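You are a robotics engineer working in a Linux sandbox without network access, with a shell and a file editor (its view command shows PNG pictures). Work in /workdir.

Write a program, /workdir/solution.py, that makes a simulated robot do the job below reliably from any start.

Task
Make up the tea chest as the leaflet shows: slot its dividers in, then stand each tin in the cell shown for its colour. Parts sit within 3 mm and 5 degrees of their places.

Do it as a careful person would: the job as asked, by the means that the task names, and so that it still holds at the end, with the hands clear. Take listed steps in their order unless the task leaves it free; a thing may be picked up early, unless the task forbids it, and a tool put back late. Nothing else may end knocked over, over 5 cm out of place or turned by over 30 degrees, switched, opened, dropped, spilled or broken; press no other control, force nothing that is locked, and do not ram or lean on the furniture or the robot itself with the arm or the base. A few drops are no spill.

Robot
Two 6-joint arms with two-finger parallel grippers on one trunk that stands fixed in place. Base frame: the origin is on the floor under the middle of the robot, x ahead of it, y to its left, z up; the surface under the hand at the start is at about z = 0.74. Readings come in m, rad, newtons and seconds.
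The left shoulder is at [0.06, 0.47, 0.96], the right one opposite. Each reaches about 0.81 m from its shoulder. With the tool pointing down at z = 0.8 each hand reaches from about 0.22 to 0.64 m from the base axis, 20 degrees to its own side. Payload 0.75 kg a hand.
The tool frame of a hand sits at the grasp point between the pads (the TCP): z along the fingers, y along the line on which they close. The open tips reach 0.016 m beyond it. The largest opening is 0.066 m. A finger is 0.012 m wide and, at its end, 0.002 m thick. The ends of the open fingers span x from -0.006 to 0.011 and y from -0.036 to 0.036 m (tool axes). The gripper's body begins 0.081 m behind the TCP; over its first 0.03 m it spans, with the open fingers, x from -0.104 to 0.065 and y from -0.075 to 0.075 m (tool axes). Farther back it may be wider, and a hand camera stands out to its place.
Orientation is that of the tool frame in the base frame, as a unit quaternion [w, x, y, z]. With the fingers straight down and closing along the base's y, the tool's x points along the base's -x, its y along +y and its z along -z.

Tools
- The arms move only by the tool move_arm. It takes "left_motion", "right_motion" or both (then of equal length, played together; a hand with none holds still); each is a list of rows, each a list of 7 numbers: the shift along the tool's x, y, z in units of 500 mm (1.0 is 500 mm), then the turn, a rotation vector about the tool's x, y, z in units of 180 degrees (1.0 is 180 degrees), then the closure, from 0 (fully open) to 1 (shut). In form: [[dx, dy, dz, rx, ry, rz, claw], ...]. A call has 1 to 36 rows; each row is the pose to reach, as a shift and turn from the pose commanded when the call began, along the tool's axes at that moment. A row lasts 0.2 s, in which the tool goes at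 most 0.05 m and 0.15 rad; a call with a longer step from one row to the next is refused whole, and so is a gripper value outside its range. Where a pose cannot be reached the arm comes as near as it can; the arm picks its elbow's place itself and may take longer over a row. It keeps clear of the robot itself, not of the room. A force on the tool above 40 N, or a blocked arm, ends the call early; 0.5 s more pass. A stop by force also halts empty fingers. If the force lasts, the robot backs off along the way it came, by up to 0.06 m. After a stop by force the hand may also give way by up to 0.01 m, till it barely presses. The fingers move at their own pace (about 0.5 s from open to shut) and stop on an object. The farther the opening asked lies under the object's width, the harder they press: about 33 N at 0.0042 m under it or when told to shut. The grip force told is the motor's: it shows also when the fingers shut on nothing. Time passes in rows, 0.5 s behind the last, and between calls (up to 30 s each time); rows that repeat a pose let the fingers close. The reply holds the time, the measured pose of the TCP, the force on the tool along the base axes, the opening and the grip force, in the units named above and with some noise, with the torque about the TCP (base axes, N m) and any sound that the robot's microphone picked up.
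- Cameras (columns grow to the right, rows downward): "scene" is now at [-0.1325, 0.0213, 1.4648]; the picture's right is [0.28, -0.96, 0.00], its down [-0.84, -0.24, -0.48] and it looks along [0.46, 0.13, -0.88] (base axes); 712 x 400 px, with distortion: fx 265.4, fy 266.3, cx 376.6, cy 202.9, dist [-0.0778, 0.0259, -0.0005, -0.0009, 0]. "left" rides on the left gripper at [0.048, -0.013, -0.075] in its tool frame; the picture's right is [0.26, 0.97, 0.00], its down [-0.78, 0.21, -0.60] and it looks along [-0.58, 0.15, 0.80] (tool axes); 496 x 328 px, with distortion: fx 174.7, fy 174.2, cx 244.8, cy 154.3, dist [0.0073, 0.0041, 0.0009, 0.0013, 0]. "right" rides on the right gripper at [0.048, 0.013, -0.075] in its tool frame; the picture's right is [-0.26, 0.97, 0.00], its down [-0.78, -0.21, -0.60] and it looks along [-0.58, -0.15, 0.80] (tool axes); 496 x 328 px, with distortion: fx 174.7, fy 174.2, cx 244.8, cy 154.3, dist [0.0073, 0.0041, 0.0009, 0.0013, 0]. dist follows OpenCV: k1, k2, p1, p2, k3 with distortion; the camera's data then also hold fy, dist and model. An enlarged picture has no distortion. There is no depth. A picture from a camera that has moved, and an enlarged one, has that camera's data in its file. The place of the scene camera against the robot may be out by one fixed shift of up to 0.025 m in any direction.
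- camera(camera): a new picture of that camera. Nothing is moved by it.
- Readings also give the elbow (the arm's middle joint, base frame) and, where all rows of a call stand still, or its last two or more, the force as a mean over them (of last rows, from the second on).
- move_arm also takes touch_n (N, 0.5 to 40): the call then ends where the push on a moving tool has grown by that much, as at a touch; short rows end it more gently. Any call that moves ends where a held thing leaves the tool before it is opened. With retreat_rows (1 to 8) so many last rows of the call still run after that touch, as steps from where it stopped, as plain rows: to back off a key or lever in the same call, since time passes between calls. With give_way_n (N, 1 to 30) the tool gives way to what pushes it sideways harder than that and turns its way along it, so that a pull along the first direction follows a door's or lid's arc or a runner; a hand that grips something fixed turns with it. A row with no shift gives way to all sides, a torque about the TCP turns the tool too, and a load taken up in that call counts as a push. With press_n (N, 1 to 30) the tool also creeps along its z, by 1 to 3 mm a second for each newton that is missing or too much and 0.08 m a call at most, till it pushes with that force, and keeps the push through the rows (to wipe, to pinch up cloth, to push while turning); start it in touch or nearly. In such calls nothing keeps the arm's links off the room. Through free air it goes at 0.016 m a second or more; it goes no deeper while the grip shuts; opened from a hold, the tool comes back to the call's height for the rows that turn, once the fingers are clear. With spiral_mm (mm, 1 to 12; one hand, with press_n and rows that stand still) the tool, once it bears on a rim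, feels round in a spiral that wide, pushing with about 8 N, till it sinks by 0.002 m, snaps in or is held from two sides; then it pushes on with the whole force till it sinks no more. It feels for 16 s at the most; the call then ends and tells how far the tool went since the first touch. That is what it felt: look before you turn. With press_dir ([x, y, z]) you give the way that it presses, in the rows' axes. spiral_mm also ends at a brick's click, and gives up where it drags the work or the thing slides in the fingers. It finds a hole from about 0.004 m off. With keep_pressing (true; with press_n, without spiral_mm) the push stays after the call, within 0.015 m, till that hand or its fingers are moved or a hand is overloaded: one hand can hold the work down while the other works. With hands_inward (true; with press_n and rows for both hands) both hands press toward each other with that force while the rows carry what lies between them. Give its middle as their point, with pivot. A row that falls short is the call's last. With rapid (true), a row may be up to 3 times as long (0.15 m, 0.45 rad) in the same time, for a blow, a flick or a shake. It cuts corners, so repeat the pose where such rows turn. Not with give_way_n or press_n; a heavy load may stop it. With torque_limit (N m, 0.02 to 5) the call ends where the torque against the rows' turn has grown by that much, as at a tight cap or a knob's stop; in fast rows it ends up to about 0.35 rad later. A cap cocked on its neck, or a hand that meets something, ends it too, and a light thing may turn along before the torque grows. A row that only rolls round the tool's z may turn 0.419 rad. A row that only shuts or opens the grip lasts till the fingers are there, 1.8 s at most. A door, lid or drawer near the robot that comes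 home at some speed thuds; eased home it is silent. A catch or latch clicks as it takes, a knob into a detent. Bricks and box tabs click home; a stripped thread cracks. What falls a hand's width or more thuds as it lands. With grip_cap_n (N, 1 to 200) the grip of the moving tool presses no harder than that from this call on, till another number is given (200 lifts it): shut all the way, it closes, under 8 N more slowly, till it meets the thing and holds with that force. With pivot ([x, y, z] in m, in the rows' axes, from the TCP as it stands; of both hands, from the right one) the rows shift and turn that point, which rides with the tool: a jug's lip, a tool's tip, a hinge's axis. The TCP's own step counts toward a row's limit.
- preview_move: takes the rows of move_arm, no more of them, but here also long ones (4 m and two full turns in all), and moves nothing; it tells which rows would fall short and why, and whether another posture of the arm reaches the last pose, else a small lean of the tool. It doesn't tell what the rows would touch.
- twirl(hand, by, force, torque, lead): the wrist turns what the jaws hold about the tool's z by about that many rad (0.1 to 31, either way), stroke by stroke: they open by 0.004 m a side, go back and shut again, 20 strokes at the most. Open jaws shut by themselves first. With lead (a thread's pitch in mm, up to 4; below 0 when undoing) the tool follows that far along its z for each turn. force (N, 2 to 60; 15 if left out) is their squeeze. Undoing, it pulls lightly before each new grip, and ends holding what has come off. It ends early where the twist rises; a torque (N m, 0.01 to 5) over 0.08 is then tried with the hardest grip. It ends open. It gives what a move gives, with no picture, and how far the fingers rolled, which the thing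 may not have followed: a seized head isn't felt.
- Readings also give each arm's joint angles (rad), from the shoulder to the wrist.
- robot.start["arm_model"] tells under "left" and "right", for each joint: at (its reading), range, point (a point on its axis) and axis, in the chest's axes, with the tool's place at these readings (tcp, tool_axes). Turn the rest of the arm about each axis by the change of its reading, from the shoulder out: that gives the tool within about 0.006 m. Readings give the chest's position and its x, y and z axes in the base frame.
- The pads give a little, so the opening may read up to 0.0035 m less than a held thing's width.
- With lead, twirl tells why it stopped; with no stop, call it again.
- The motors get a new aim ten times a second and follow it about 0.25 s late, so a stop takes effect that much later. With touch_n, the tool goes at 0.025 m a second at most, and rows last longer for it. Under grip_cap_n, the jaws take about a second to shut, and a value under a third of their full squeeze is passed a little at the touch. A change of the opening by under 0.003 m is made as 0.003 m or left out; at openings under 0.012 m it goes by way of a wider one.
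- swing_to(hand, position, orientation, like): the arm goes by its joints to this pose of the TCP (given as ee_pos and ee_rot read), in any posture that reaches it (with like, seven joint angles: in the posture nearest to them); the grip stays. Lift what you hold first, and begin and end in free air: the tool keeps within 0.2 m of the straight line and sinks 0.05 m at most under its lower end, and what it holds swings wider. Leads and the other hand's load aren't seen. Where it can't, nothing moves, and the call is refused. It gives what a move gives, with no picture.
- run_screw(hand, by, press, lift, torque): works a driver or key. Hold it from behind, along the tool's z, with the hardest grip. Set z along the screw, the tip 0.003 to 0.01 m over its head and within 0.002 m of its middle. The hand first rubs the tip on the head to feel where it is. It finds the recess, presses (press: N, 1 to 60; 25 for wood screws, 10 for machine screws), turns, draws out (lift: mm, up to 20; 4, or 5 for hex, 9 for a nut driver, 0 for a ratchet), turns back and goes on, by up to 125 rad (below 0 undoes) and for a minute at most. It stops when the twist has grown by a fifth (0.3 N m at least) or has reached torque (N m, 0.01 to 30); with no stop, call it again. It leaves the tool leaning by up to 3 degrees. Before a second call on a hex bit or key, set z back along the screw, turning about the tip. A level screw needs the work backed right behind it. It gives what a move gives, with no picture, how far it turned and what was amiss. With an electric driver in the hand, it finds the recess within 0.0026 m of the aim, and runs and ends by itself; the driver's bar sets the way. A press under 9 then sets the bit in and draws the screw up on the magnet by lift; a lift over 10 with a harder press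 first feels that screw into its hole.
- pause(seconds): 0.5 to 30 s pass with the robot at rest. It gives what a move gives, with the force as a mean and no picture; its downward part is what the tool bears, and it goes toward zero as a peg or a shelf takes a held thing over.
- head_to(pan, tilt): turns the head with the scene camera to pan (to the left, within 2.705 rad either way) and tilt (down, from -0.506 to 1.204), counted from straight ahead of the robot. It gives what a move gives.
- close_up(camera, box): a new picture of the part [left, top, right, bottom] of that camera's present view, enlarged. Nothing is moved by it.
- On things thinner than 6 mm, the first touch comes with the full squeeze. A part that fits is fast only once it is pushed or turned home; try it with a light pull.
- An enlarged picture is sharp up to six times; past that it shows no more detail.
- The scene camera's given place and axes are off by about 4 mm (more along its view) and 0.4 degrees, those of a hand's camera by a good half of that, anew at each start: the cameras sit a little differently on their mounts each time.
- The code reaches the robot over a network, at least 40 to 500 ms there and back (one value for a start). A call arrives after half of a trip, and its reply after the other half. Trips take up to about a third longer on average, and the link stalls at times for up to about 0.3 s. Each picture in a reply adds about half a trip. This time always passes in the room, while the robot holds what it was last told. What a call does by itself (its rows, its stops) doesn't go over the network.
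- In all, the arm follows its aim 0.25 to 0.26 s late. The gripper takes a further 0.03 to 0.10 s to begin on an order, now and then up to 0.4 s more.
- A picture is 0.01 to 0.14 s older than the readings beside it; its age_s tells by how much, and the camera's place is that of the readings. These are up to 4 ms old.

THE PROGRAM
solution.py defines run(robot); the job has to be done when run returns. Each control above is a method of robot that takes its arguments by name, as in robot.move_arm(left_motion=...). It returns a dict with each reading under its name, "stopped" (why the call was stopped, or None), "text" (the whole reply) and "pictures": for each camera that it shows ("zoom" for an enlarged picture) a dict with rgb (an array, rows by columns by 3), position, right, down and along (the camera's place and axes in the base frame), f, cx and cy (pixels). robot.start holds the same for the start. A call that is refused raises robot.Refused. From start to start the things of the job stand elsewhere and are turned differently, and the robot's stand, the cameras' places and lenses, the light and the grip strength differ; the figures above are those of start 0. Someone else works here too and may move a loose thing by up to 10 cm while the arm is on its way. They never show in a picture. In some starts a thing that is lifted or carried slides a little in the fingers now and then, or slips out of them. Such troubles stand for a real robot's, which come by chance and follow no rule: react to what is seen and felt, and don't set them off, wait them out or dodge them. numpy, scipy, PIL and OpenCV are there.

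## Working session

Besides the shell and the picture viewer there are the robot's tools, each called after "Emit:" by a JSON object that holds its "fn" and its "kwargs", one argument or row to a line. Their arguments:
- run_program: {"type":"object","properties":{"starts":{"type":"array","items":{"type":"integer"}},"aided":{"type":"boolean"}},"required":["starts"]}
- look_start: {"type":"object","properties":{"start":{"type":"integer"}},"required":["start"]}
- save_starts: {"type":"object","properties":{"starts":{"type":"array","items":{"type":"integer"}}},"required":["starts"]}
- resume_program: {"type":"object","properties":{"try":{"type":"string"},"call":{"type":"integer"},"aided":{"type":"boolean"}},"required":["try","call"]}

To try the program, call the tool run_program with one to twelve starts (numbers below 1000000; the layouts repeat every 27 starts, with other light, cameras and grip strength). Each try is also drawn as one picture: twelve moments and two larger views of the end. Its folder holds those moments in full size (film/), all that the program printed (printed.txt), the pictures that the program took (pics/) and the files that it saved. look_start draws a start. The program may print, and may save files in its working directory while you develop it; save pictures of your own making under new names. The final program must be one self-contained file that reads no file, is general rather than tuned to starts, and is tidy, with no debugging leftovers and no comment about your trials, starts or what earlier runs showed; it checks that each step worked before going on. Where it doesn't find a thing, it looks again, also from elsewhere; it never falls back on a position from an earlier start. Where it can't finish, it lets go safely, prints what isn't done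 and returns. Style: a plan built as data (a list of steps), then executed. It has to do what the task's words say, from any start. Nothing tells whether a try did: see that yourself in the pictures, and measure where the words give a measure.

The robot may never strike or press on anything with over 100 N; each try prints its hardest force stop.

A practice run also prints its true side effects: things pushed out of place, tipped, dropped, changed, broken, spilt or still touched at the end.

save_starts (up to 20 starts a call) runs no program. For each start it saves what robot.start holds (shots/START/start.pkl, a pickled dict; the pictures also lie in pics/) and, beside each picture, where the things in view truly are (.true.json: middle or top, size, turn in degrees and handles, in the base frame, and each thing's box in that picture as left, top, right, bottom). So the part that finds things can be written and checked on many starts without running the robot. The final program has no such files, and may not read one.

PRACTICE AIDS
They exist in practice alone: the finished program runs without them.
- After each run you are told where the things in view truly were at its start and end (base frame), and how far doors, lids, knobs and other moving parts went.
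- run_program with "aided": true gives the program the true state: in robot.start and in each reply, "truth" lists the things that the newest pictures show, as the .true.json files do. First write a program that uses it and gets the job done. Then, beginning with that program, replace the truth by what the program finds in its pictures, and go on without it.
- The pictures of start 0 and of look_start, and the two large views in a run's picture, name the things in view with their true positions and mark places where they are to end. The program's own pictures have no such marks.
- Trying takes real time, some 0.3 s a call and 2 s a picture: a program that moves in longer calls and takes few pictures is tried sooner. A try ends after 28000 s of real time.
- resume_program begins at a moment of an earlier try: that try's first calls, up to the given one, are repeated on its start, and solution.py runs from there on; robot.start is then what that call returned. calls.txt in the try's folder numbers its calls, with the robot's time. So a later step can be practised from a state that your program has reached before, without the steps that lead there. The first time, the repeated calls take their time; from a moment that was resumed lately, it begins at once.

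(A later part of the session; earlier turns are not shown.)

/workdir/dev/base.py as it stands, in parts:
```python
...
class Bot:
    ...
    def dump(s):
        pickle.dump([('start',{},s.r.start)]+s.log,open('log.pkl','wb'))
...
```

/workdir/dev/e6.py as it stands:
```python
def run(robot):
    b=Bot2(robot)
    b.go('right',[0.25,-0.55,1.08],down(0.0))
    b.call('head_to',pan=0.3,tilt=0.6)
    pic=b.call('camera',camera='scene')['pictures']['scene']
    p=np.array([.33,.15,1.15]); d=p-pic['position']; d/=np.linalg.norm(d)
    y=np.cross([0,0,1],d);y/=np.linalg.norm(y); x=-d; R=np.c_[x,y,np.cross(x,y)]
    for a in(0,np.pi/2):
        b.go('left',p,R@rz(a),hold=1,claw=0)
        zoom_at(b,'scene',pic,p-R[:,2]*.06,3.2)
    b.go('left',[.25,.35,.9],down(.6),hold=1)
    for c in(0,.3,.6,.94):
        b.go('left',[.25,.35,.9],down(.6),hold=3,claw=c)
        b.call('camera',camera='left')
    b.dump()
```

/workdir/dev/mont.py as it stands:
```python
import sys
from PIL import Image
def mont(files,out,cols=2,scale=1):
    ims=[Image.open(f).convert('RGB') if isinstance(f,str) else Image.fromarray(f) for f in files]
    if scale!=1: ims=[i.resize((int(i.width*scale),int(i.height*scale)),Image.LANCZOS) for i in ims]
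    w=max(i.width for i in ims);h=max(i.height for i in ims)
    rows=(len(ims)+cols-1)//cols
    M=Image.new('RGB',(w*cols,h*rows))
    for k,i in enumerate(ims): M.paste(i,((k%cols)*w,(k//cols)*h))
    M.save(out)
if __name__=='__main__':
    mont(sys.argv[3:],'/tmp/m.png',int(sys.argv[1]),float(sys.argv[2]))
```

View /tmp/m1.png

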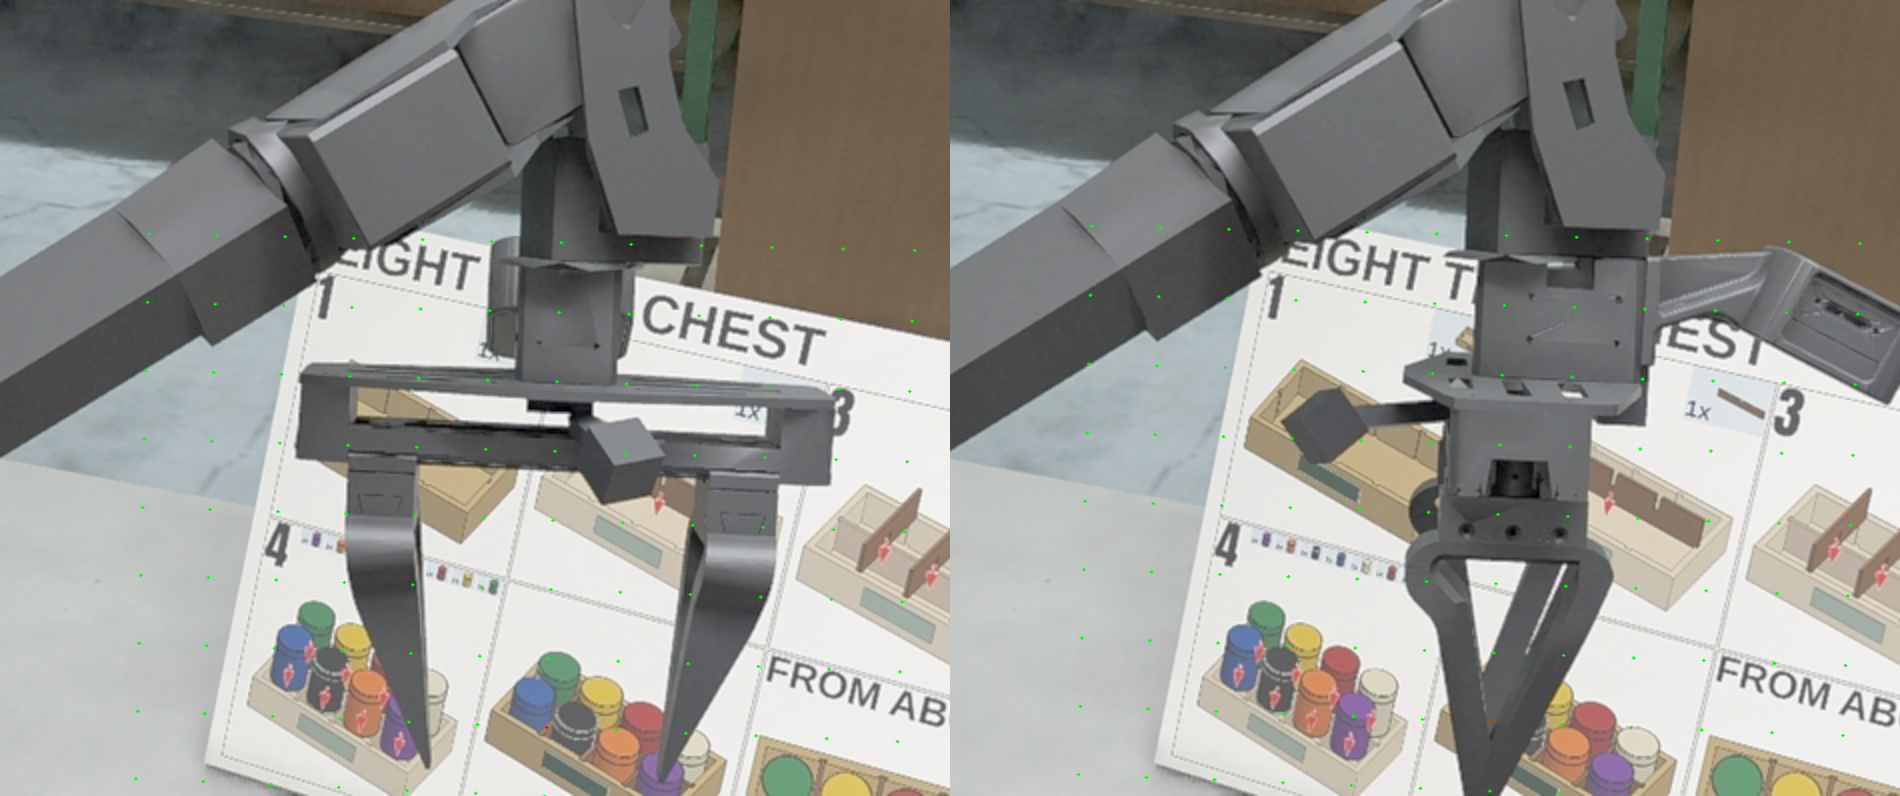

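View /tmp/m2.png

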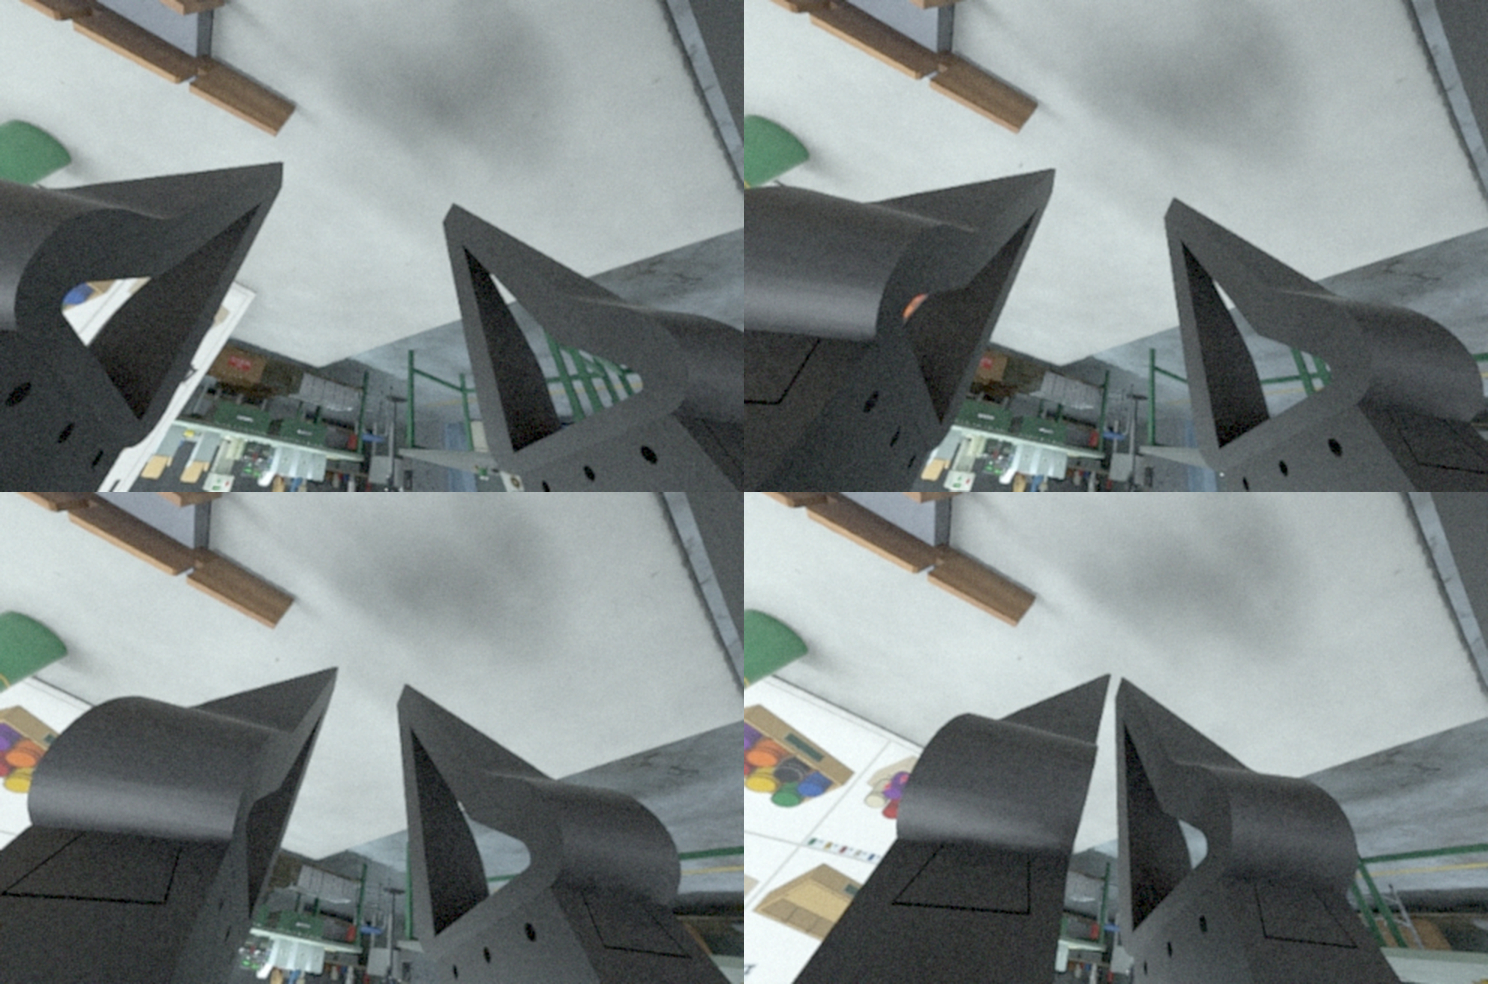

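```bash
cd /workdir; mkdir -p src
cat > src/a_head.py <<'E'
"""Make up the tea chest: slot the dividers in, then stand each tin in its cell."""
from collections import namedtuple

import cv2
import numpy as np
from scipy.ndimage import gaussian_filter1d
from scipy.optimize import linear_sum_assignment
from scipy.spatial.transform import Rotation

MM = 0.001
DEG = np.pi / 180
X, Y, Z = np.eye(3)

# The parts. A part's origin is the middle of its underside; the chest's label faces its -y.
TABLE = 0.74
CHEST_L, CHEST_W, RIM, FLOOR = 0.224, 0.118, 0.0467, 0.0067
WALL, GROOVE_DEPTH, GROOVE_W, PITCH = 0.008, 0.003, 0.0048, 0.053
LONG_L, SHORT_L, BOARD_T, BOARD_H = 0.213, 0.107, 0.004, 0.040
STAND_SLOTS, STAND_FLOOR, STAND_H = (0.054, 0.018, -0.018, -0.054), 0.006, 0.018
TIN_R, TIN_H = 0.023, 0.066

# Colours, as they look beside a table top of neutral grey.
GREY, BAMBOO, WALNUT = (1.0, 1.0, 1.0), (1.15, 0.93, 0.56), (0.68, 0.42, 0.26)
SLATE, LABEL = (0.52, 0.55, 0.64), (0.16, 0.30, 0.24)
TIN_COLOURS = {
    "green": (0.22, 0.66, 0.34), "yellow": (1.20, 0.96, 0.18),
    "red": (0.98, 0.22, 0.20), "cream": (1.20, 1.15, 0.96),
    "blue": (0.20, 0.36, 0.90), "black": (0.18, 0.18, 0.19),
    "orange": (1.25, 0.55, 0.20), "purple": (0.56, 0.26, 0.82),
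}


class Trouble(Exception):
    """A step did not come off as planned."""


# ---------------------------------------------------------------- geometry

def turn(vector):
    return Rotation.from_rotvec(vector).as_matrix()


def turn_vector(matrix):
    return Rotation.from_matrix(matrix).as_rotvec()


def unit(v):
    return v / (np.linalg.norm(v, axis=-1, keepdims=True) + 1e-12)


def wrap(angle, period=2 * np.pi):
    return (angle + period / 2) % period - period / 2


class Pose:
    """A rigid transform; a @ b composes two, a(points) maps points."""

    def __init__(self, p=(0, 0, 0), R=None):
        self.p = np.array(p, float)
        self.R = np.eye(3) if R is None else np.array(R, float)

    def __matmul__(self, other):
        return Pose(self(other.p), self.R @ other.R)

    def __call__(self, points):
        return np.asarray(points, float) @ self.R.T + self.p

    def inv(self):
        return Pose(-self.p @ self.R, self.R.T)

    def shifted(self, by):
        return Pose(self.p + by, self.R)

    def turned(self, vector, about=None):
        about = self.p if about is None else about
        R = turn(vector)
        return Pose(about + R @ (self.p - about), R @ self.R)

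    def towards(self, other, share):
        step = turn_vector(other.R @ self.R.T)
        return Pose(self.p + share * (other.p - self.p), turn(share * step) @ self.R)

    def gap(self, other):
        """Distance and angle to another pose."""
        return np.linalg.norm(other.p - self.p), np.linalg.norm(turn_vector(other.R @ self.R.T))

    @property
    def yaw(self):
        return np.arctan2(self.R[1, 0], self.R[0, 0])


def on_table(x, y, yaw=0.0, height=0.0):
    return Pose((x, y, TABLE + height), turn(Z * yaw))


def hand_axes(heading, lean=0.0):
    """Fingers down, camera looking along heading, tips leaning that way by lean."""
    return turn(Z * heading) @ turn(-Y * lean) @ np.diag([-1.0, 1.0, -1.0])


E
cat > src/b_shapes.py <<'E'
# ---------------------------------------------------------------- shapes

class Blocks:
    """A part made of boxes, each given as (x0, x1, y0, y1, z0, z1, colour)."""

    def __init__(self, boxes):
        spans = np.sort(np.array([b[:6] for b in boxes]).reshape(-1, 3, 2), axis=2)
        self.lo, self.hi = spans[..., 0], spans[..., 1]
        self.colours = np.array([b[6] for b in boxes])
        self.centre = (self.lo.min(0) + self.hi.max(0)) / 2
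        self.radius = np.linalg.norm(self.hi.max(0) - self.centre)
        found = {}
        for span in spans:
            for axis in range(3):
                u, v = (axis + 1) % 3, (axis + 2) % 3
                for k in range(int(np.ceil(span[axis, 0] / MM - 0.4)), int(span[axis, 1] / MM + 1000.4) - 1000):
                    for a in span[u]:
                        for b in span[v]:
                            point = np.zeros(3)
                            point[[axis, u, v]] = (k + 0.5) * MM, a, b
                            found[tuple(np.round(point, 5))] = (*point, axis, k)
        rows = np.array(list(found.values()))
        self.samples = rows[:, :3], np.eye(3)[rows[:, 3].astype(int)], rows[:, 4].astype(int)

    def edges(self, eye):
        """Points a millimetre apart on the edges, with their directions and serial numbers."""
        return self.samples

    def hit(self, eye, rays):
        """Range, face number and colour of what each ray meets."""
        inverse = 1 / np.where(np.abs(rays) < 1e-9, 1e-9, rays)[:, None]
        a, b = (self.lo - eye) * inverse, (self.hi - eye) * inverse
        near = np.minimum(a, b)
        entry = near.max(2)
        entry = np.where((entry < np.maximum(a, b).min(2)) & (entry > 0), entry, np.inf)
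        box, row = entry.argmin(1), np.arange(len(rays))
        axis = near[row, box].argmax(1)
        plane = np.where(rays[row, axis] > 0, self.lo[box, axis], self.hi[box, axis])
        face = np.round(plane * 1e4).astype(int) * 3 + axis
        return entry[row, box], face, self.colours[box] * np.where(axis == 2, 1.0, 0.65)[:, None]

    def distance(self, points):
        outside = np.maximum(np.maximum(self.lo - points[:, None], points[:, None] - self.hi), 0)
        return np.linalg.norm(outside, axis=2).min(1)


class Tin:
    """An upright cylinder."""

    centre = Z * TIN_H / 2
    radius = np.hypot(TIN_R, TIN_H / 2)

    def __init__(self, colour):
        self.colour = np.array(colour)

    def edges(self, eye):
        angle = np.arange(144) * 2 * np.pi / 144
        ring = np.c_[np.cos(angle), np.sin(angle), 0 * angle]
        points = [ring * TIN_R, ring * TIN_R + Z * TIN_H]
        directions = [np.cross(Z, ring)] * 2
        spread = np.arccos(min(1.0, TIN_R / (np.hypot(eye[0], eye[1]) + 1e-9)))
        heights = np.arange(2, 65)[:, None] * MM * Z
        for side in np.arctan2(eye[1], eye[0]) + np.array([-spread, spread]):
            points.append(TIN_R * np.array([np.cos(side), np.sin(side), 0]) + heights)
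            directions.append(np.tile(Z, (len(heights), 1)))
        points = np.vstack(points)
        return points, np.vstack(directions), np.arange(len(points))

    def hit(self, eye, rays):
        a = (rays[:, :2] ** 2).sum(1) + 1e-12
        b = rays[:, :2] @ eye[:2]
        root = b * b - a * (eye[:2] @ eye[:2] - TIN_R ** 2)
        half = np.sqrt(np.maximum(root, 0))
        caps = (np.array([0, TIN_H]) - eye[2]) / np.where(np.abs(rays[:, 2:]) < 1e-9, 1e-9, rays[:, 2:])
        side, cap = (-b - half) / a, caps.min(1)
        entry = np.maximum(side, cap)
        met = (root > 0) & (entry > 0) & (entry < np.minimum((half - b) / a, caps.max(1)))
        lid = cap > side
        return np.where(met, entry, np.inf), lid.astype(int), self.colour * np.where(lid, 1.0, 0.75)[:, None]

    def distance(self, points):
        out = np.hypot(points[:, 0], points[:, 1]) - TIN_R
        return np.hypot(np.maximum(out, 0), np.maximum(np.abs(points[:, 2] - TIN_H / 2) - TIN_H / 2, 0))


def between(ends, gaps, width):
    """The stretches that are left of -ends..ends once gaps of that width are cut out."""
    marks = [-ends] + [g + s * width / 2 for g in sorted(gaps) for s in (-1, 1)] + [ends]
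    return list(zip(marks[::2], marks[1::2]))


def chest_shape():
    a, b = CHEST_L / 2, CHEST_W / 2
    shell = WALL - GROOVE_DEPTH
    boxes = [(-a, a, -b, b, 0, FLOOR, np.multiply(BAMBOO, 0.88))]
    for s in (-1, 1):
        boxes.append((-a, a, s * b, s * (b - shell), FLOOR, RIM, BAMBOO))
        boxes.append((s * a, s * (a - shell), -b, b, FLOOR, RIM, BAMBOO))
        for x0, x1 in between(a - WALL, (-PITCH, 0, PITCH), GROOVE_W):
            boxes.append((x0, x1, s * (b - shell), s * (b - WALL), FLOOR, RIM, BAMBOO))
        for y0, y1 in between(b - shell, (0,), GROOVE_W):
            boxes.append((s * (a - shell), s * (a - WALL), y0, y1, FLOOR, RIM, BAMBOO))
    return Blocks(boxes)


def divider_shape(length, notches, notched_half, whole_half):
    t = BOARD_T / 2
    boxes = [(-length / 2, length / 2, -t, t, *whole_half, WALNUT)]
    boxes += [(x0, x1, -t, t, *notched_half, WALNUT) for x0, x1 in between(length / 2, notches, GROOVE_W)]
    shape = Blocks(boxes)
    shape.length = length
    return shape


def stand_shape():
    boxes = [(-0.045, 0.045, -0.07, 0.07, 0, STAND_FLOOR, SLATE)]
    boxes += [(-0.045, 0.045, y0, y1, STAND_FLOOR, STAND_H, SLATE)
              for y0, y1 in between(0.07, STAND_SLOTS, 0.005)]
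    return Blocks(boxes)


LOWER, UPPER = (0, BOARD_H / 2), (BOARD_H / 2, BOARD_H)
CHEST, STAND = chest_shape(), stand_shape()
LONG = divider_shape(LONG_L, (-PITCH, 0, PITCH), UPPER, LOWER)
SHORT = divider_shape(SHORT_L, (0,), LOWER, UPPER)
TINS = {name: Tin(colour) for name, colour in TIN_COLOURS.items()}

Body = namedtuple("Body", "shape pose")

# Sections through a finger in the tool frame: z, least and most x, least and most y beyond the pad.
FINGER = np.array([
    (16, -5, 5, 0, 2), (-22, -19, 17, 2, 15), (-38, -26, 22, 3, 22), (-43, -29, 27, 4, 23),
    (-49, -30, 29, 4, 24), (-55, -27, 27, 4, 24), (-59, -21, 21, 5, 24), (-72, -21, 21, 5, 24),
]) * MM


def finger_sections(opening, side):
    return np.array([[(x, side * (opening / 2 + y), z) for x in (x0, x1) for y in (y0, y1)]
                     for z, x0, x1, y0, y1 in FINGER])


def cast(eye, rays, bodies):
    """What each ray meets first among the bodies and the table: range, face number, colour."""
    reach = np.where(rays[:, 2] < -1e-3, (TABLE - 0.02 - eye[2]) / np.minimum(rays[:, 2], -1e-3), 9.0)
    face, colour = np.zeros(len(rays), int), np.tile(GREY, (len(rays), 1))
    for number, (shape, pose) in enumerate(bodies, 1):
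        offset = pose(shape.centre) - eye
        near = np.flatnonzero(offset @ offset - (rays @ offset) ** 2 < shape.radius ** 2)
        if len(near):
            t, f, c = shape.hit(pose.inv()(eye), rays[near] @ pose.R)
            first = t < reach[near]
            index = near[first]
            reach[index], face[index], colour[index] = t[first], f[first] + number * 100000, c[first]
    return reach, face, colour


E
cat > src/c_vision.py <<'E'
# ---------------------------------------------------------------- pictures and model fitting

class View:
    """A picture with its camera; mend is a correction of the camera's given pose."""

    def __init__(self, picture, mend=None):
        self.rgb = np.asarray(picture["rgb"])
        self.smooth = cv2.GaussianBlur(self.rgb.astype(np.float32), (0, 0), 0.8)
        axes = np.c_[picture["right"], picture["down"], picture["along"]]
        self.given = Pose(picture["position"], Rotation.from_matrix(axes).as_matrix())
        self.pose = self.given if mend is None else mend @ self.given
        self.f = np.array([picture["f"], picture.get("fy", picture["f"])], float)
        self.c = np.array([picture["cx"], picture["cy"]], float)
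        self.dist = np.array(picture.get("dist", np.zeros(5)), float)
        self.size = np.array(self.rgb.shape[1::-1])
        self.clear = np.ones(self.rgb.shape[:2], np.uint8)

    def project(self, points):
        local = self.pose.inv()(points)
        depth = np.maximum(local[..., 2], 0.004)
        x, y = local[..., 0] / depth, local[..., 1] / depth
        k1, k2, p1, p2, _ = self.dist
        r2 = np.minimum(x * x + y * y, 4.0)
        gain = 1 + k1 * r2 + k2 * r2 * r2
        bent = [x * gain + 2 * p1 * x * y + p2 * (r2 + 2 * x * x), y * gain + p1 * (r2 + 2 * y * y) + 2 * p2 * x * y]
        return np.stack(bent, -1) * self.f + self.c

    def sample(self, pixels, image=None):
        pixels = np.asarray(pixels, np.float32)
        flat = pixels.reshape(-1, 2)
        grid = np.resize(flat, (len(flat) // 4096 + 1, 4096, 2))
        values = cv2.remap(self.smooth if image is None else image, grid, None, cv2.INTER_LINEAR,
                           borderMode=cv2.BORDER_REPLICATE)
        return values.reshape(-1, *values.shape[2:])[:len(flat)].reshape(*pixels.shape[:-1], *values.shape[2:])

    def shows(self, pixels):
        inside = ((pixels > 2) & (pixels < self.size - 3)).all(-1)
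        index = np.clip(np.round(pixels), 0, self.size - 1).astype(int)
        return inside & (self.clear[index[..., 1], index[..., 0]] > 0)

    def blank(self, points, margin=0):
        """Leave the outline of these points out of the picture."""
        hull = cv2.convexHull(np.clip(self.project(points), -8000, 8000).astype(np.int32))
        cv2.fillConvexPoly(self.clear, hull, 0)
        if margin:
            cv2.polylines(self.clear, [hull], True, 0, int(2 * margin))

    def blank_fingers(self, tool, opening):
        for side in (-1, 1):
            sections = tool(finger_sections(opening, side))
            for a, b in zip(sections, sections[1:]):
                self.blank(np.vstack([a, b]), self.f[0] * 0.012)


def slides(*moves):
    """Freedoms of a fit: each a likely shift, as rows of (shift, turn about the base's origin)."""
    return np.array([np.r_[move, 0, 0, 0] for move in moves])


def swivels(about, *turns):
    return np.array([np.r_[np.cross(about, vector), vector] for vector in turns])


def anywhere(about, shift, angle):
    return np.vstack([slides(*np.eye(3) * shift), swivels(about, *np.eye(3) * angle)])


def along_table(about, shift, angle):
    return np.vstack([slides(X * shift, Y * shift), swivels(about, Z * angle)])


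def visible_edges(view, movers, others, spacing):
    """Edge points of the movers that stand clear in the view, with the colour step expected across each."""
    eye = view.pose.p
    parts = []
    for shape, pose in movers:
        points, directions, serial = shape.edges(pose.inv()(eye))
        parts.append((pose(points), directions @ pose.R.T, serial))
    points, directions, serial = (np.concatenate(column) for column in zip(*parts))
    pixels = view.project(points)
    tangent = view.project(points + MM * directions) - pixels
    stride = np.ceil(spacing / np.maximum(np.linalg.norm(tangent, axis=1), 0.2)).astype(int)
    keep = view.shows(pixels) & (serial % stride == 0) & ((points - eye) @ view.pose.R[:, 2] > 0.02)
    points, directions, pixels, tangent = points[keep], directions[keep], pixels[keep], unit(tangent[keep])
    if not len(points):
        return points, pixels, pixels, points
    rays, reach = unit(points - eye), np.linalg.norm(points - eye, axis=1)
    across = unit(np.cross(rays, directions))
    normal = np.c_[-tangent[:, 1], tangent[:, 0]]
    gain = ((view.project(points + 0.1 * MM * across) - pixels) * normal).sum(1) / (0.1 * MM)
    probes = points + np.array([-2.6, -0.4, 0.4, 2.6])[:, None, None] * across / gain[:, None]
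    depth, face, colour = (v.reshape(4, len(points), *v.shape[1:])
                           for v in cast(eye, unit(probes - eye).reshape(-1, 3), list(movers) + list(others)))
    slack = 1.5 * MM + 4 / np.abs(gain)
    keep = ((face[1] != face[2]) & (face[0] == face[1]) & (face[2] == face[3])
            & (np.abs(np.minimum(depth[1], depth[2]) - reach) < slack))
    return points[keep], pixels[keep], normal[keep], (colour[2] - colour[1])[keep]


def edge_profiles(view, pixels, normal, expected, steps):
    """How much the picture looks like the expected edge at each step along the normals, from 0 to 1."""
    tangent = np.c_[normal[:, 1], -normal[:, 0]]
    line = pixels[:, None] + steps[:, None] * normal[:, None]
    colour = sum(view.sample(line + k * tangent[:, None]) for k in (-1.2, 0, 1.2)) / 3
    slope = np.gradient(colour, steps, axis=1)
    size = np.linalg.norm(slope, axis=2)
    trust = np.minimum(np.linalg.norm(expected, axis=1) * 1.5, 0.6)[:, None]
    signed = np.einsum("nsc,nc->ns", slope, unit(expected))
    tint = np.abs(slope @ unit(np.array([1.0, 0.0, -1.0])))
    raw = np.maximum(trust * signed + (1 - trust) * size, 0) + 0.5 * tint
    peak = np.zeros_like(raw, bool)
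    peak[:, 1:-1] = (raw[:, 1:-1] > raw[:, :-2]) & (raw[:, 1:-1] >= raw[:, 2:])
    before, after = np.roll(raw, 1, 1), np.roll(raw, -1, 1)
    place = steps + (steps[1] - steps[0]) * np.clip(
        0.5 * (before - after) / np.minimum(before + after - 2 * raw, -1e-6), -0.5, 0.5)
    contrast = raw / (colour.mean(2) + 40)
    strength = contrast ** 2 / (contrast ** 2 + 0.055 ** 2)
    return np.where(peak & view.shows(line), strength, 0), place


Fit = namedtuple("Fit", "move score count spread")


class Fitter:
    """Finds the rigid move, within given freedoms, that lays bodies' edges onto pictures."""

    def __init__(self, views, movers, freedoms, others=(), riders=()):
        self.views, self.movers, self.others, self.riders = views, movers, list(others), list(riders)
        self.about = movers[0].pose.p
        self.freedoms = np.array(freedoms, float)
        self.freedoms[:, :3] += np.cross(self.freedoms[:, 3:], self.about)

    def move(self, amounts):
        twist = amounts @ self.freedoms
        R = turn(twist[3:])
        return Pose(self.about + twist[:3] - R @ self.about, R)

    def measure(self, amounts, steps, spacing, views):
        """Edge profiles round the moved bodies, and how the freedoms shift the edges along them."""
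        move = self.move(amounts)
        movers, riders = ([Body(shape, move @ pose) for shape, pose in group] for group in (self.movers, self.riders))
        parts = [(np.zeros((0, len(amounts))), np.zeros((0, len(steps))), np.zeros((0, len(steps))))]
        for view in views:
            points, pixels, normal, expected = visible_edges(view, movers, riders + self.others, spacing)
            if len(points):
                drift = self.freedoms[:, None, :3] + np.cross(self.freedoms[:, None, 3:], points - move(self.about))
                slope = ((view.project(points + 1e-3 * drift) - pixels) * normal).sum(2).T * 1e3
                parts.append((slope, *edge_profiles(view, pixels, normal, expected, steps)))
        return [np.vstack(column) for column in zip(*parts)]

    def search(self, seeds, keep):
        """The most promising rough alignments, from many random beginnings."""
        count = len(self.freedoms)
        start, steps = np.zeros(count), np.arange(-40.0, 41.0)
        slope, strength, _ = self.measure(start, steps, 5.0, self.views[:1])
        if len(slope) < 12:
            return [start]
        rows = np.arange(len(slope))
        amounts = np.random.default_rng(0).standard_normal((seeds, count))
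        amounts[0] = 0
        products = (slope[:, :, None] * slope[:, None]).reshape(len(slope), -1)
        for blur in (4.0, 2.2, 1.2):
            mass = gaussian_filter1d(strength ** 2, blur, axis=1, mode="constant") * blur * 2.5
            pull = gaussian_filter1d(strength ** 2 * steps, blur, axis=1, mode="constant") * blur * 2.5 / (mass + 1e-9)
            for _ in range(6):
                index = np.clip(np.round(amounts @ slope.T + 40), 0, 80).astype(int)
                weight = mass[rows, index] / (mass[rows, index] + 0.3)
                normal = (weight @ products).reshape(seeds, count, count) + np.eye(count) * 4 * blur ** 2
                amounts = np.linalg.solve(normal, ((weight * pull[rows, index]) @ slope)[..., None])[..., 0]
        shifts = amounts @ slope.T
        score = np.minimum(mass, 1)[rows, np.clip(np.round(shifts + 40), 0, 80).astype(int)].mean(1)
        chosen = []
        for k in np.argsort(0.002 * (amounts ** 2).sum(1) - score):
            if all(np.sqrt(((shifts[k] - shifts[j]) ** 2).mean()) > 1.5 for j in chosen):
                chosen.append(k)
            if len(chosen) == keep:
                break
        return amounts[chosen]

    def refine(self, amounts, widths, views):
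        count, steps = len(amounts), np.arange(-9.0, 9.1, 0.5)
        for stage in widths:
            slope, strength, place = self.measure(amounts, steps, 3.0, views)
            if len(slope) < 8:
                return amounts, Fit(self.move(amounts), 0.0, len(slope), None)
            rows, change = np.arange(len(slope)), np.zeros(count)
            for width in stage:
                for _ in range(3):
                    miss = place - (slope @ change)[:, None]
                    liking = strength / (1 + (miss / width) ** 2) ** 2
                    best = liking.argmax(1)
                    weight = liking[rows, best] * strength[rows, best]
                    normal = slope.T @ (slope * weight[:, None]) + np.eye(count)
                    change = np.linalg.solve(normal, slope.T @ (weight * place[rows, best]) - amounts)
            amounts = amounts + change
        score = (strength * np.exp(-0.5 * (miss / 0.9) ** 2)).max(1).mean()
        spread = self.freedoms.T @ np.linalg.inv(normal) @ self.freedoms
        return amounts, Fit(self.move(amounts), score, len(slope), spread)

    def run(self, seeds=150, keep=3):
        """Search in the first view, then refine in all of them."""
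        starts = self.search(seeds, keep) if seeds else [np.zeros(len(self.freedoms))]
        tries = [self.refine(start, [(3, 2), (1.5, 1.2)], self.views[:1]) for start in starts]
        most = max(fit.count for _, fit in tries) + 1
        amounts, _ = max(tries, key=lambda t: t[1].score * (t[1].count / most) ** 0.5 - 0.002 * t[0] @ t[0])
        return self.refine(amounts, [(3, 2), (1.5, 1.0)], self.views)[1]


E
cat > dev/dbg.py <<'E'
import sys,glob,pickle,json,os
import numpy as np, cv2
sys.path.insert(0,'/workdir/dev')
from mont import mont
np.set_printoptions(precision=2,suppress=True,linewidth=200)
_src=''.join(open(f).read() for f in sorted(glob.glob('/workdir/src/*.py')))
open('/tmp/_sol.py','w').write(_src)
exec(compile(_src,'/tmp/_sol.py','exec'))
def qpose(r,h):
    q=r[h+'_ee_rot']; return Pose(r[h+'_ee_pos'],Rotation.from_quat([q[1],q[2],q[3],q[0]]).as_matrix())
def overlay(v,movers,others=(),sc=2,im=None,col=(0,255,0),gamma=1):
    if im is None:
        im=(255*(cv2.resize(v.rgb,None,fx=sc,fy=sc,interpolation=cv2.INTER_CUBIC)/255)**gamma).astype(np.uint8)
        cs,_=cv2.findContours(cv2.resize(v.clear,None,fx=sc,fy=sc,interpolation=cv2.INTER_NEAREST),cv2.RETR_LIST,cv2.CHAIN_APPROX_NONE)
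        cv2.drawContours(im,cs,-1,(255,0,255),1)
    if len(movers):
        for u in visible_edges(v,movers,others,3.0)[1]:
            cv2.circle(im,(int(((u[0]+.5)*sc-.5)*8),int(((u[1]+.5)*sc-.5)*8)),6,col,-1,cv2.LINE_AA,3)
    return im
E
cat > /tmp/a.py <<'E'
import sys; sys.path.insert(0,'dev')
from dbg import *
import time
out={}
for run,c in [('008_start15',on_table(.401,.143,-101*DEG)),('008_start16',on_table(.347,.047,-92*DEG)),('006_start2',on_table(.457,.156,-89*DEG))]:
    L=pickle.load(open(f'runs/{run}/log.pkl','rb'))
    ims=[];res=[]
    for n,kw,r in L:
        if n=='move_arm': last=r
        if n=='camera': v=View(r['pictures']['left']); v.blank_fingers(qpose(last,'left'),last['left_opening'])
        if n=='close_up':
            z=View(r['pictures']['zoom']); tool=qpose(last,'left'); z.blank_fingers(tool,last['left_opening'])
            t=time.time()
            f=Fitter([v,z],[Body(CHEST,c)],anywhere(tool.p,.004,3*DEG)).run()
            m=f.move.inv()
            print(f'{f.score:.2f} {f.count} {time.time()-t:.1f}s rot',turn_vector(m.R)/DEG,'tcp',(m(tool.p)-tool.p)/MM,'sd',np.sqrt(np.diag(f.spread))*[1e3,1e3,1e3,57,57,57])
            res.append((tool,z.pose,f.move@c,f.spread))
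            ims+=[overlay(v,[Body(CHEST,f.move@c)],sc=1),overlay(z,[Body(CHEST,f.move@c)],sc=1)]
    out[run]=(L[0][2]['arm_model'],c.p,c.R,[(a.p,a.R,b.p,b.R,d.p,d.R,s) for a,b,d,s in res])
    mont(ims[:4]+ims[-8:],f'/tmp/m_{run}.png',4)
pickle.dump(out,open('/tmp/cal.pkl','wb'))
E
python3 /tmp/a.py
```

```text
0.77 1085 0.3s rot [-2.81  1.64  7.56] tcp [-3.14 -1.52  0.96] sd [0.11 0.05 0.12 0.12 0.07 0.07]
0.77 1100 0.2s rot [-2.8   1.65  7.57] tcp [-3.35 -1.22  0.9 ] sd [0.11 0.05 0.12 0.12 0.07 0.07]
0.77 1045 0.2s rot [-2.84  1.66  7.55] tcp [-3.38 -1.53  1.03] sd [0.12 0.06 0.13 0.12 0.07 0.07]
0.76 897 0.2s rot [-0.65  0.8   8.32] tcp [-1.42 -0.96  0.07] sd [0.1  0.06 0.14 0.13 0.12 0.07]
0.76 951 0.2s rot [-0.59  0.71  8.35] tcp [-1.2  -1.13 -0.01] sd [0.09 0.06 0.12 0.12 0.12 0.06]
0.76 889 0.2s rot [-0.62  0.75  8.35] tcp [-1.38 -1.01  0.04] sd [0.09 0.06 0.13 0.12 0.12 0.07]
0.78 801 0.2s rot [0.01 0.38 8.49] tcp [ 0.13 -1.75 -0.29] sd [0.09 0.08 0.13 0.12 0.14 0.07]
0.79 857 0.2s rot [0.13 0.29 8.54] tcp [-0.11 -1.78 -0.12] sd [0.08 0.08 0.12 0.11 0.12 0.06]
0.78 796 0.2s rot [0.04 0.4  8.52] tcp [ 0.23 -2.01 -0.24] sd [0.08 0.08 0.13 0.12 0.13 0.07]
0.77 746 0.2s rot [-1.14  0.39  8.32] tcp [-0.19 -1.93  1.02] sd [0.09 0.15 0.19 0.14 0.15 0.07]
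0.78 986 0.2s rot [-0.66 -0.97  8.36] tcp [ 0.53 -2.79  0.15] sd [0.06 0.09 0.1  0.08 0.11 0.03]
0.77 839 0.2s rot [-0.79 -1.27  8.26] tcp [-5.26 -4.5  -0.23] sd [0.09 0.09 0.13 0.1  0.13 0.05]
0.76 997 0.3s rot [-1.38 -1.43  8.15] tcp [-4.1  -2.48 -0.06] sd [0.06 0.06 0.08 0.12 0.08 0.04]
0.75 998 0.2s rot [-0.78 -1.51  8.22] tcp [-4.78 -3.1  -0.35] sd [0.06 0.06 0.1  0.09 0.11 0.04]
0.73 982 0.2s rot [-0.58 -1.6   8.22] tcp [-4.86 -3.86 -0.35] sd [0.08 0.06 0.12 0.09 0.13 0.04]
0.72 1106 0.2s rot [-4.   -0.15  7.19] tcp [-6.26 -4.04 -0.17] sd [0.07 0.08 0.08 0.09 0.07 0.07]
0.75 798 0.2s rot [-1.31 -0.56  8.23] tcp [ 0.42 -3.03  0.39] sd [0.07 0.11 0.15 0.15 0.13 0.05]
0.74 891 0.2s rot [-0.46 -1.72  8.23] tcp [-5.29 -4.34 -0.36] sd [0.09 0.1  0.14 0.12 0.13 0.05]
0.75 968 0.2s rot [-0.76 -1.48  8.2 ] tcp [-4.76 -3.32 -0.38] sd [0.08 0.06 0.11 0.09 0.12 0.04]
0.75 965 0.2s rot [-0.01 -1.27  8.38] tcp [ 0.26 -2.85 -0.62] sd [0.06 0.09 0.12 0.11 0.12 0.04]
0.78 958 0.2s rot [-1.27 -0.69 -0.52] tcp [-9.13 -1.04  8.35] sd [0.13 0.05 0.16 0.12 0.09 0.08]
0.77 959 0.2s rot [-1.27 -0.69 -0.5 ] tcp [-8.9  -1.16  8.67] sd [0.13 0.05 0.16 0.12 0.09 0.08]
0.77 940 0.2s rot [-1.27 -0.69 -0.52] tcp [-9.07 -1.03  8.45] sd [0.14 0.06 0.17 0.12 0.09 0.08]
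0.78 852 0.2s rot [-1.11 -0.66 -0.2 ] tcp [-5.09 -0.12  8.68] sd [0.1  0.07 0.15 0.12 0.13 0.06]
0.80 782 0.2s rot [-1.09 -0.67 -0.18] tcp [-5.1  -0.23  8.5 ] sd [0.09 0.07 0.15 0.12 0.14 0.07]
0.78 844 0.2s rot [-1.11 -0.67 -0.19] tcp [-5.    0.07  8.36] sd [0.1  0.07 0.16 0.12 0.14 0.06]
0.82 903 0.2s rot [-1.21 -0.8  -0.18] tcp [-4.18  0.13  7.87] sd [0.06 0.11 0.13 0.1  0.11 0.05]
0.82 935 0.2s rot [-1.22 -0.77 -0.19] tcp [-4.16  0.36  7.78] sd [0.06 0.1  0.12 0.09 0.11 0.05]
0.82 898 0.2s rot [-1.22 -0.75 -0.18] tcp [-4.16  0.39  7.84] sd [0.06 0.1  0.13 0.1  0.11 0.05]
0.81 759 0.1s rot [-1.26 -0.73 -0.35] tcp [-5.    0.32  8.23] sd [0.07 0.14 0.17 0.13 0.14 0.06]
0.82 953 0.2s rot [-1.43 -0.68 -0.45] tcp [-3.54 -0.31  7.56] sd [0.05 0.1  0.1  0.08 0.11 0.04]
0.81 793 0.2s rot [-1.34 -0.34 -0.53] tcp [-3.68 -6.34  8.28] sd [0.09 0.06 0.13 0.1  0.14 0.05]
0.80 1054 0.2s rot [-1.35 -0.97 -0.55] tcp [-8.   -4.14  7.63] sd [0.07 0.05 0.08 0.11 0.08 0.03]
0.80 1060 0.2s rot [-1.42 -0.75 -0.51] tcp [-5.57 -5.75  7.39] sd [0.06 0.05 0.09 0.09 0.1  0.04]
0.79 823 0.2s rot [-1.37 -0.46 -0.5 ] tcp [-4.65 -6.11  7.65] sd [0.09 0.05 0.14 0.1  0.13 0.05]
0.75 1227 0.3s rot [-1.4  -0.31 -0.85] tcp [-10.61  -5.89   6.94] sd [0.07 0.06 0.07 0.08 0.05 0.05]
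0.81 882 0.1s rot [-1.45 -0.51 -0.5 ] tcp [-4.2   0.1   8.29] sd [0.06 0.09 0.15 0.13 0.12 0.05]
0.81 829 0.2s rot [-1.35 -0.48 -0.52] tcp [-3.72 -6.36  8.1 ] sd [0.09 0.07 0.14 0.12 0.14 0.05]
0.81 871 0.2s rot [-1.37 -0.54 -0.49] tcp [-5.04 -6.28  7.58] sd [0.08 0.05 0.11 0.09 0.11 0.04]
0.81 869 0.2s rot [-1.49 -0.61 -0.37] tcp [-3.37 -0.28  7.47] sd [0.06 0.09 0.13 0.12 0.12 0.04]
0.72 1099 0.2s rot [ 1.65 -0.23 -3.79] tcp [ 1.86  3.39 -0.1 ] sd [0.05 0.05 0.06 0.09 0.06 0.02]
0.69 1112 0.2s rot [ 1.58 -0.21 -3.95] tcp [ 1.78  2.98 -0.47] sd [0.05 0.07 0.07 0.08 0.06 0.02]
0.68 929 0.2s rot [ 1.37  0.07 -3.85] tcp [ 3.02  1.02 -0.04] sd [0.08 0.07 0.17 0.11 0.1  0.03]
0.78 741 0.1s rot [ 1.28  0.11 -3.85] tcp [ 1.67 -0.77 -0.4 ] sd [0.04 0.08 0.08 0.11 0.09 0.03]
0.79 723 0.2s rot [ 1.24  0.13 -3.91] tcp [ 1.71 -0.93 -0.51] sd [0.06 0.11 0.2  0.14 0.1  0.04]
0.74 610 0.2s rot [ 1.5  -0.18 -3.76] tcp [-1.16 -1.93 -0.28] sd [0.09 0.06 0.15 0.11 0.12 0.04]
0.58 1048 0.2s rot [ 1.52  0.44 -3.71] tcp [-2.03 -1.24 -0.53] sd [0.09 0.07 0.08 0.12 0.1  0.03]
0.78 670 0.1s rot [ 1.22 -0.   -3.7 ] tcp [ 1.95  0.01 -0.38] sd [0.08 0.18 0.29 0.23 0.13 0.05]
0.69 713 0.1s rot [ 1.72 -0.11 -3.59] tcp [3.04 4.07 0.44] sd [0.12 0.07 0.18 0.24 0.13 0.07]
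0.71 637 0.2s rot [ 1.69  0.24 -3.77] tcp [0.7  4.63 0.84] sd [0.11 0.1  0.21 0.17 0.11 0.05]
0.70 754 0.2s rot [ 1.69  0.06 -3.7 ] tcp [-2.18 -1.04 -0.27] sd [0.06 0.13 0.15 0.13 0.09 0.04]
0.79 758 0.2s rot [ 1.65  0.21 -3.82] tcp [-2.04  3.22 -0.56] sd [0.03 0.07 0.06 0.1  0.08 0.04]
```

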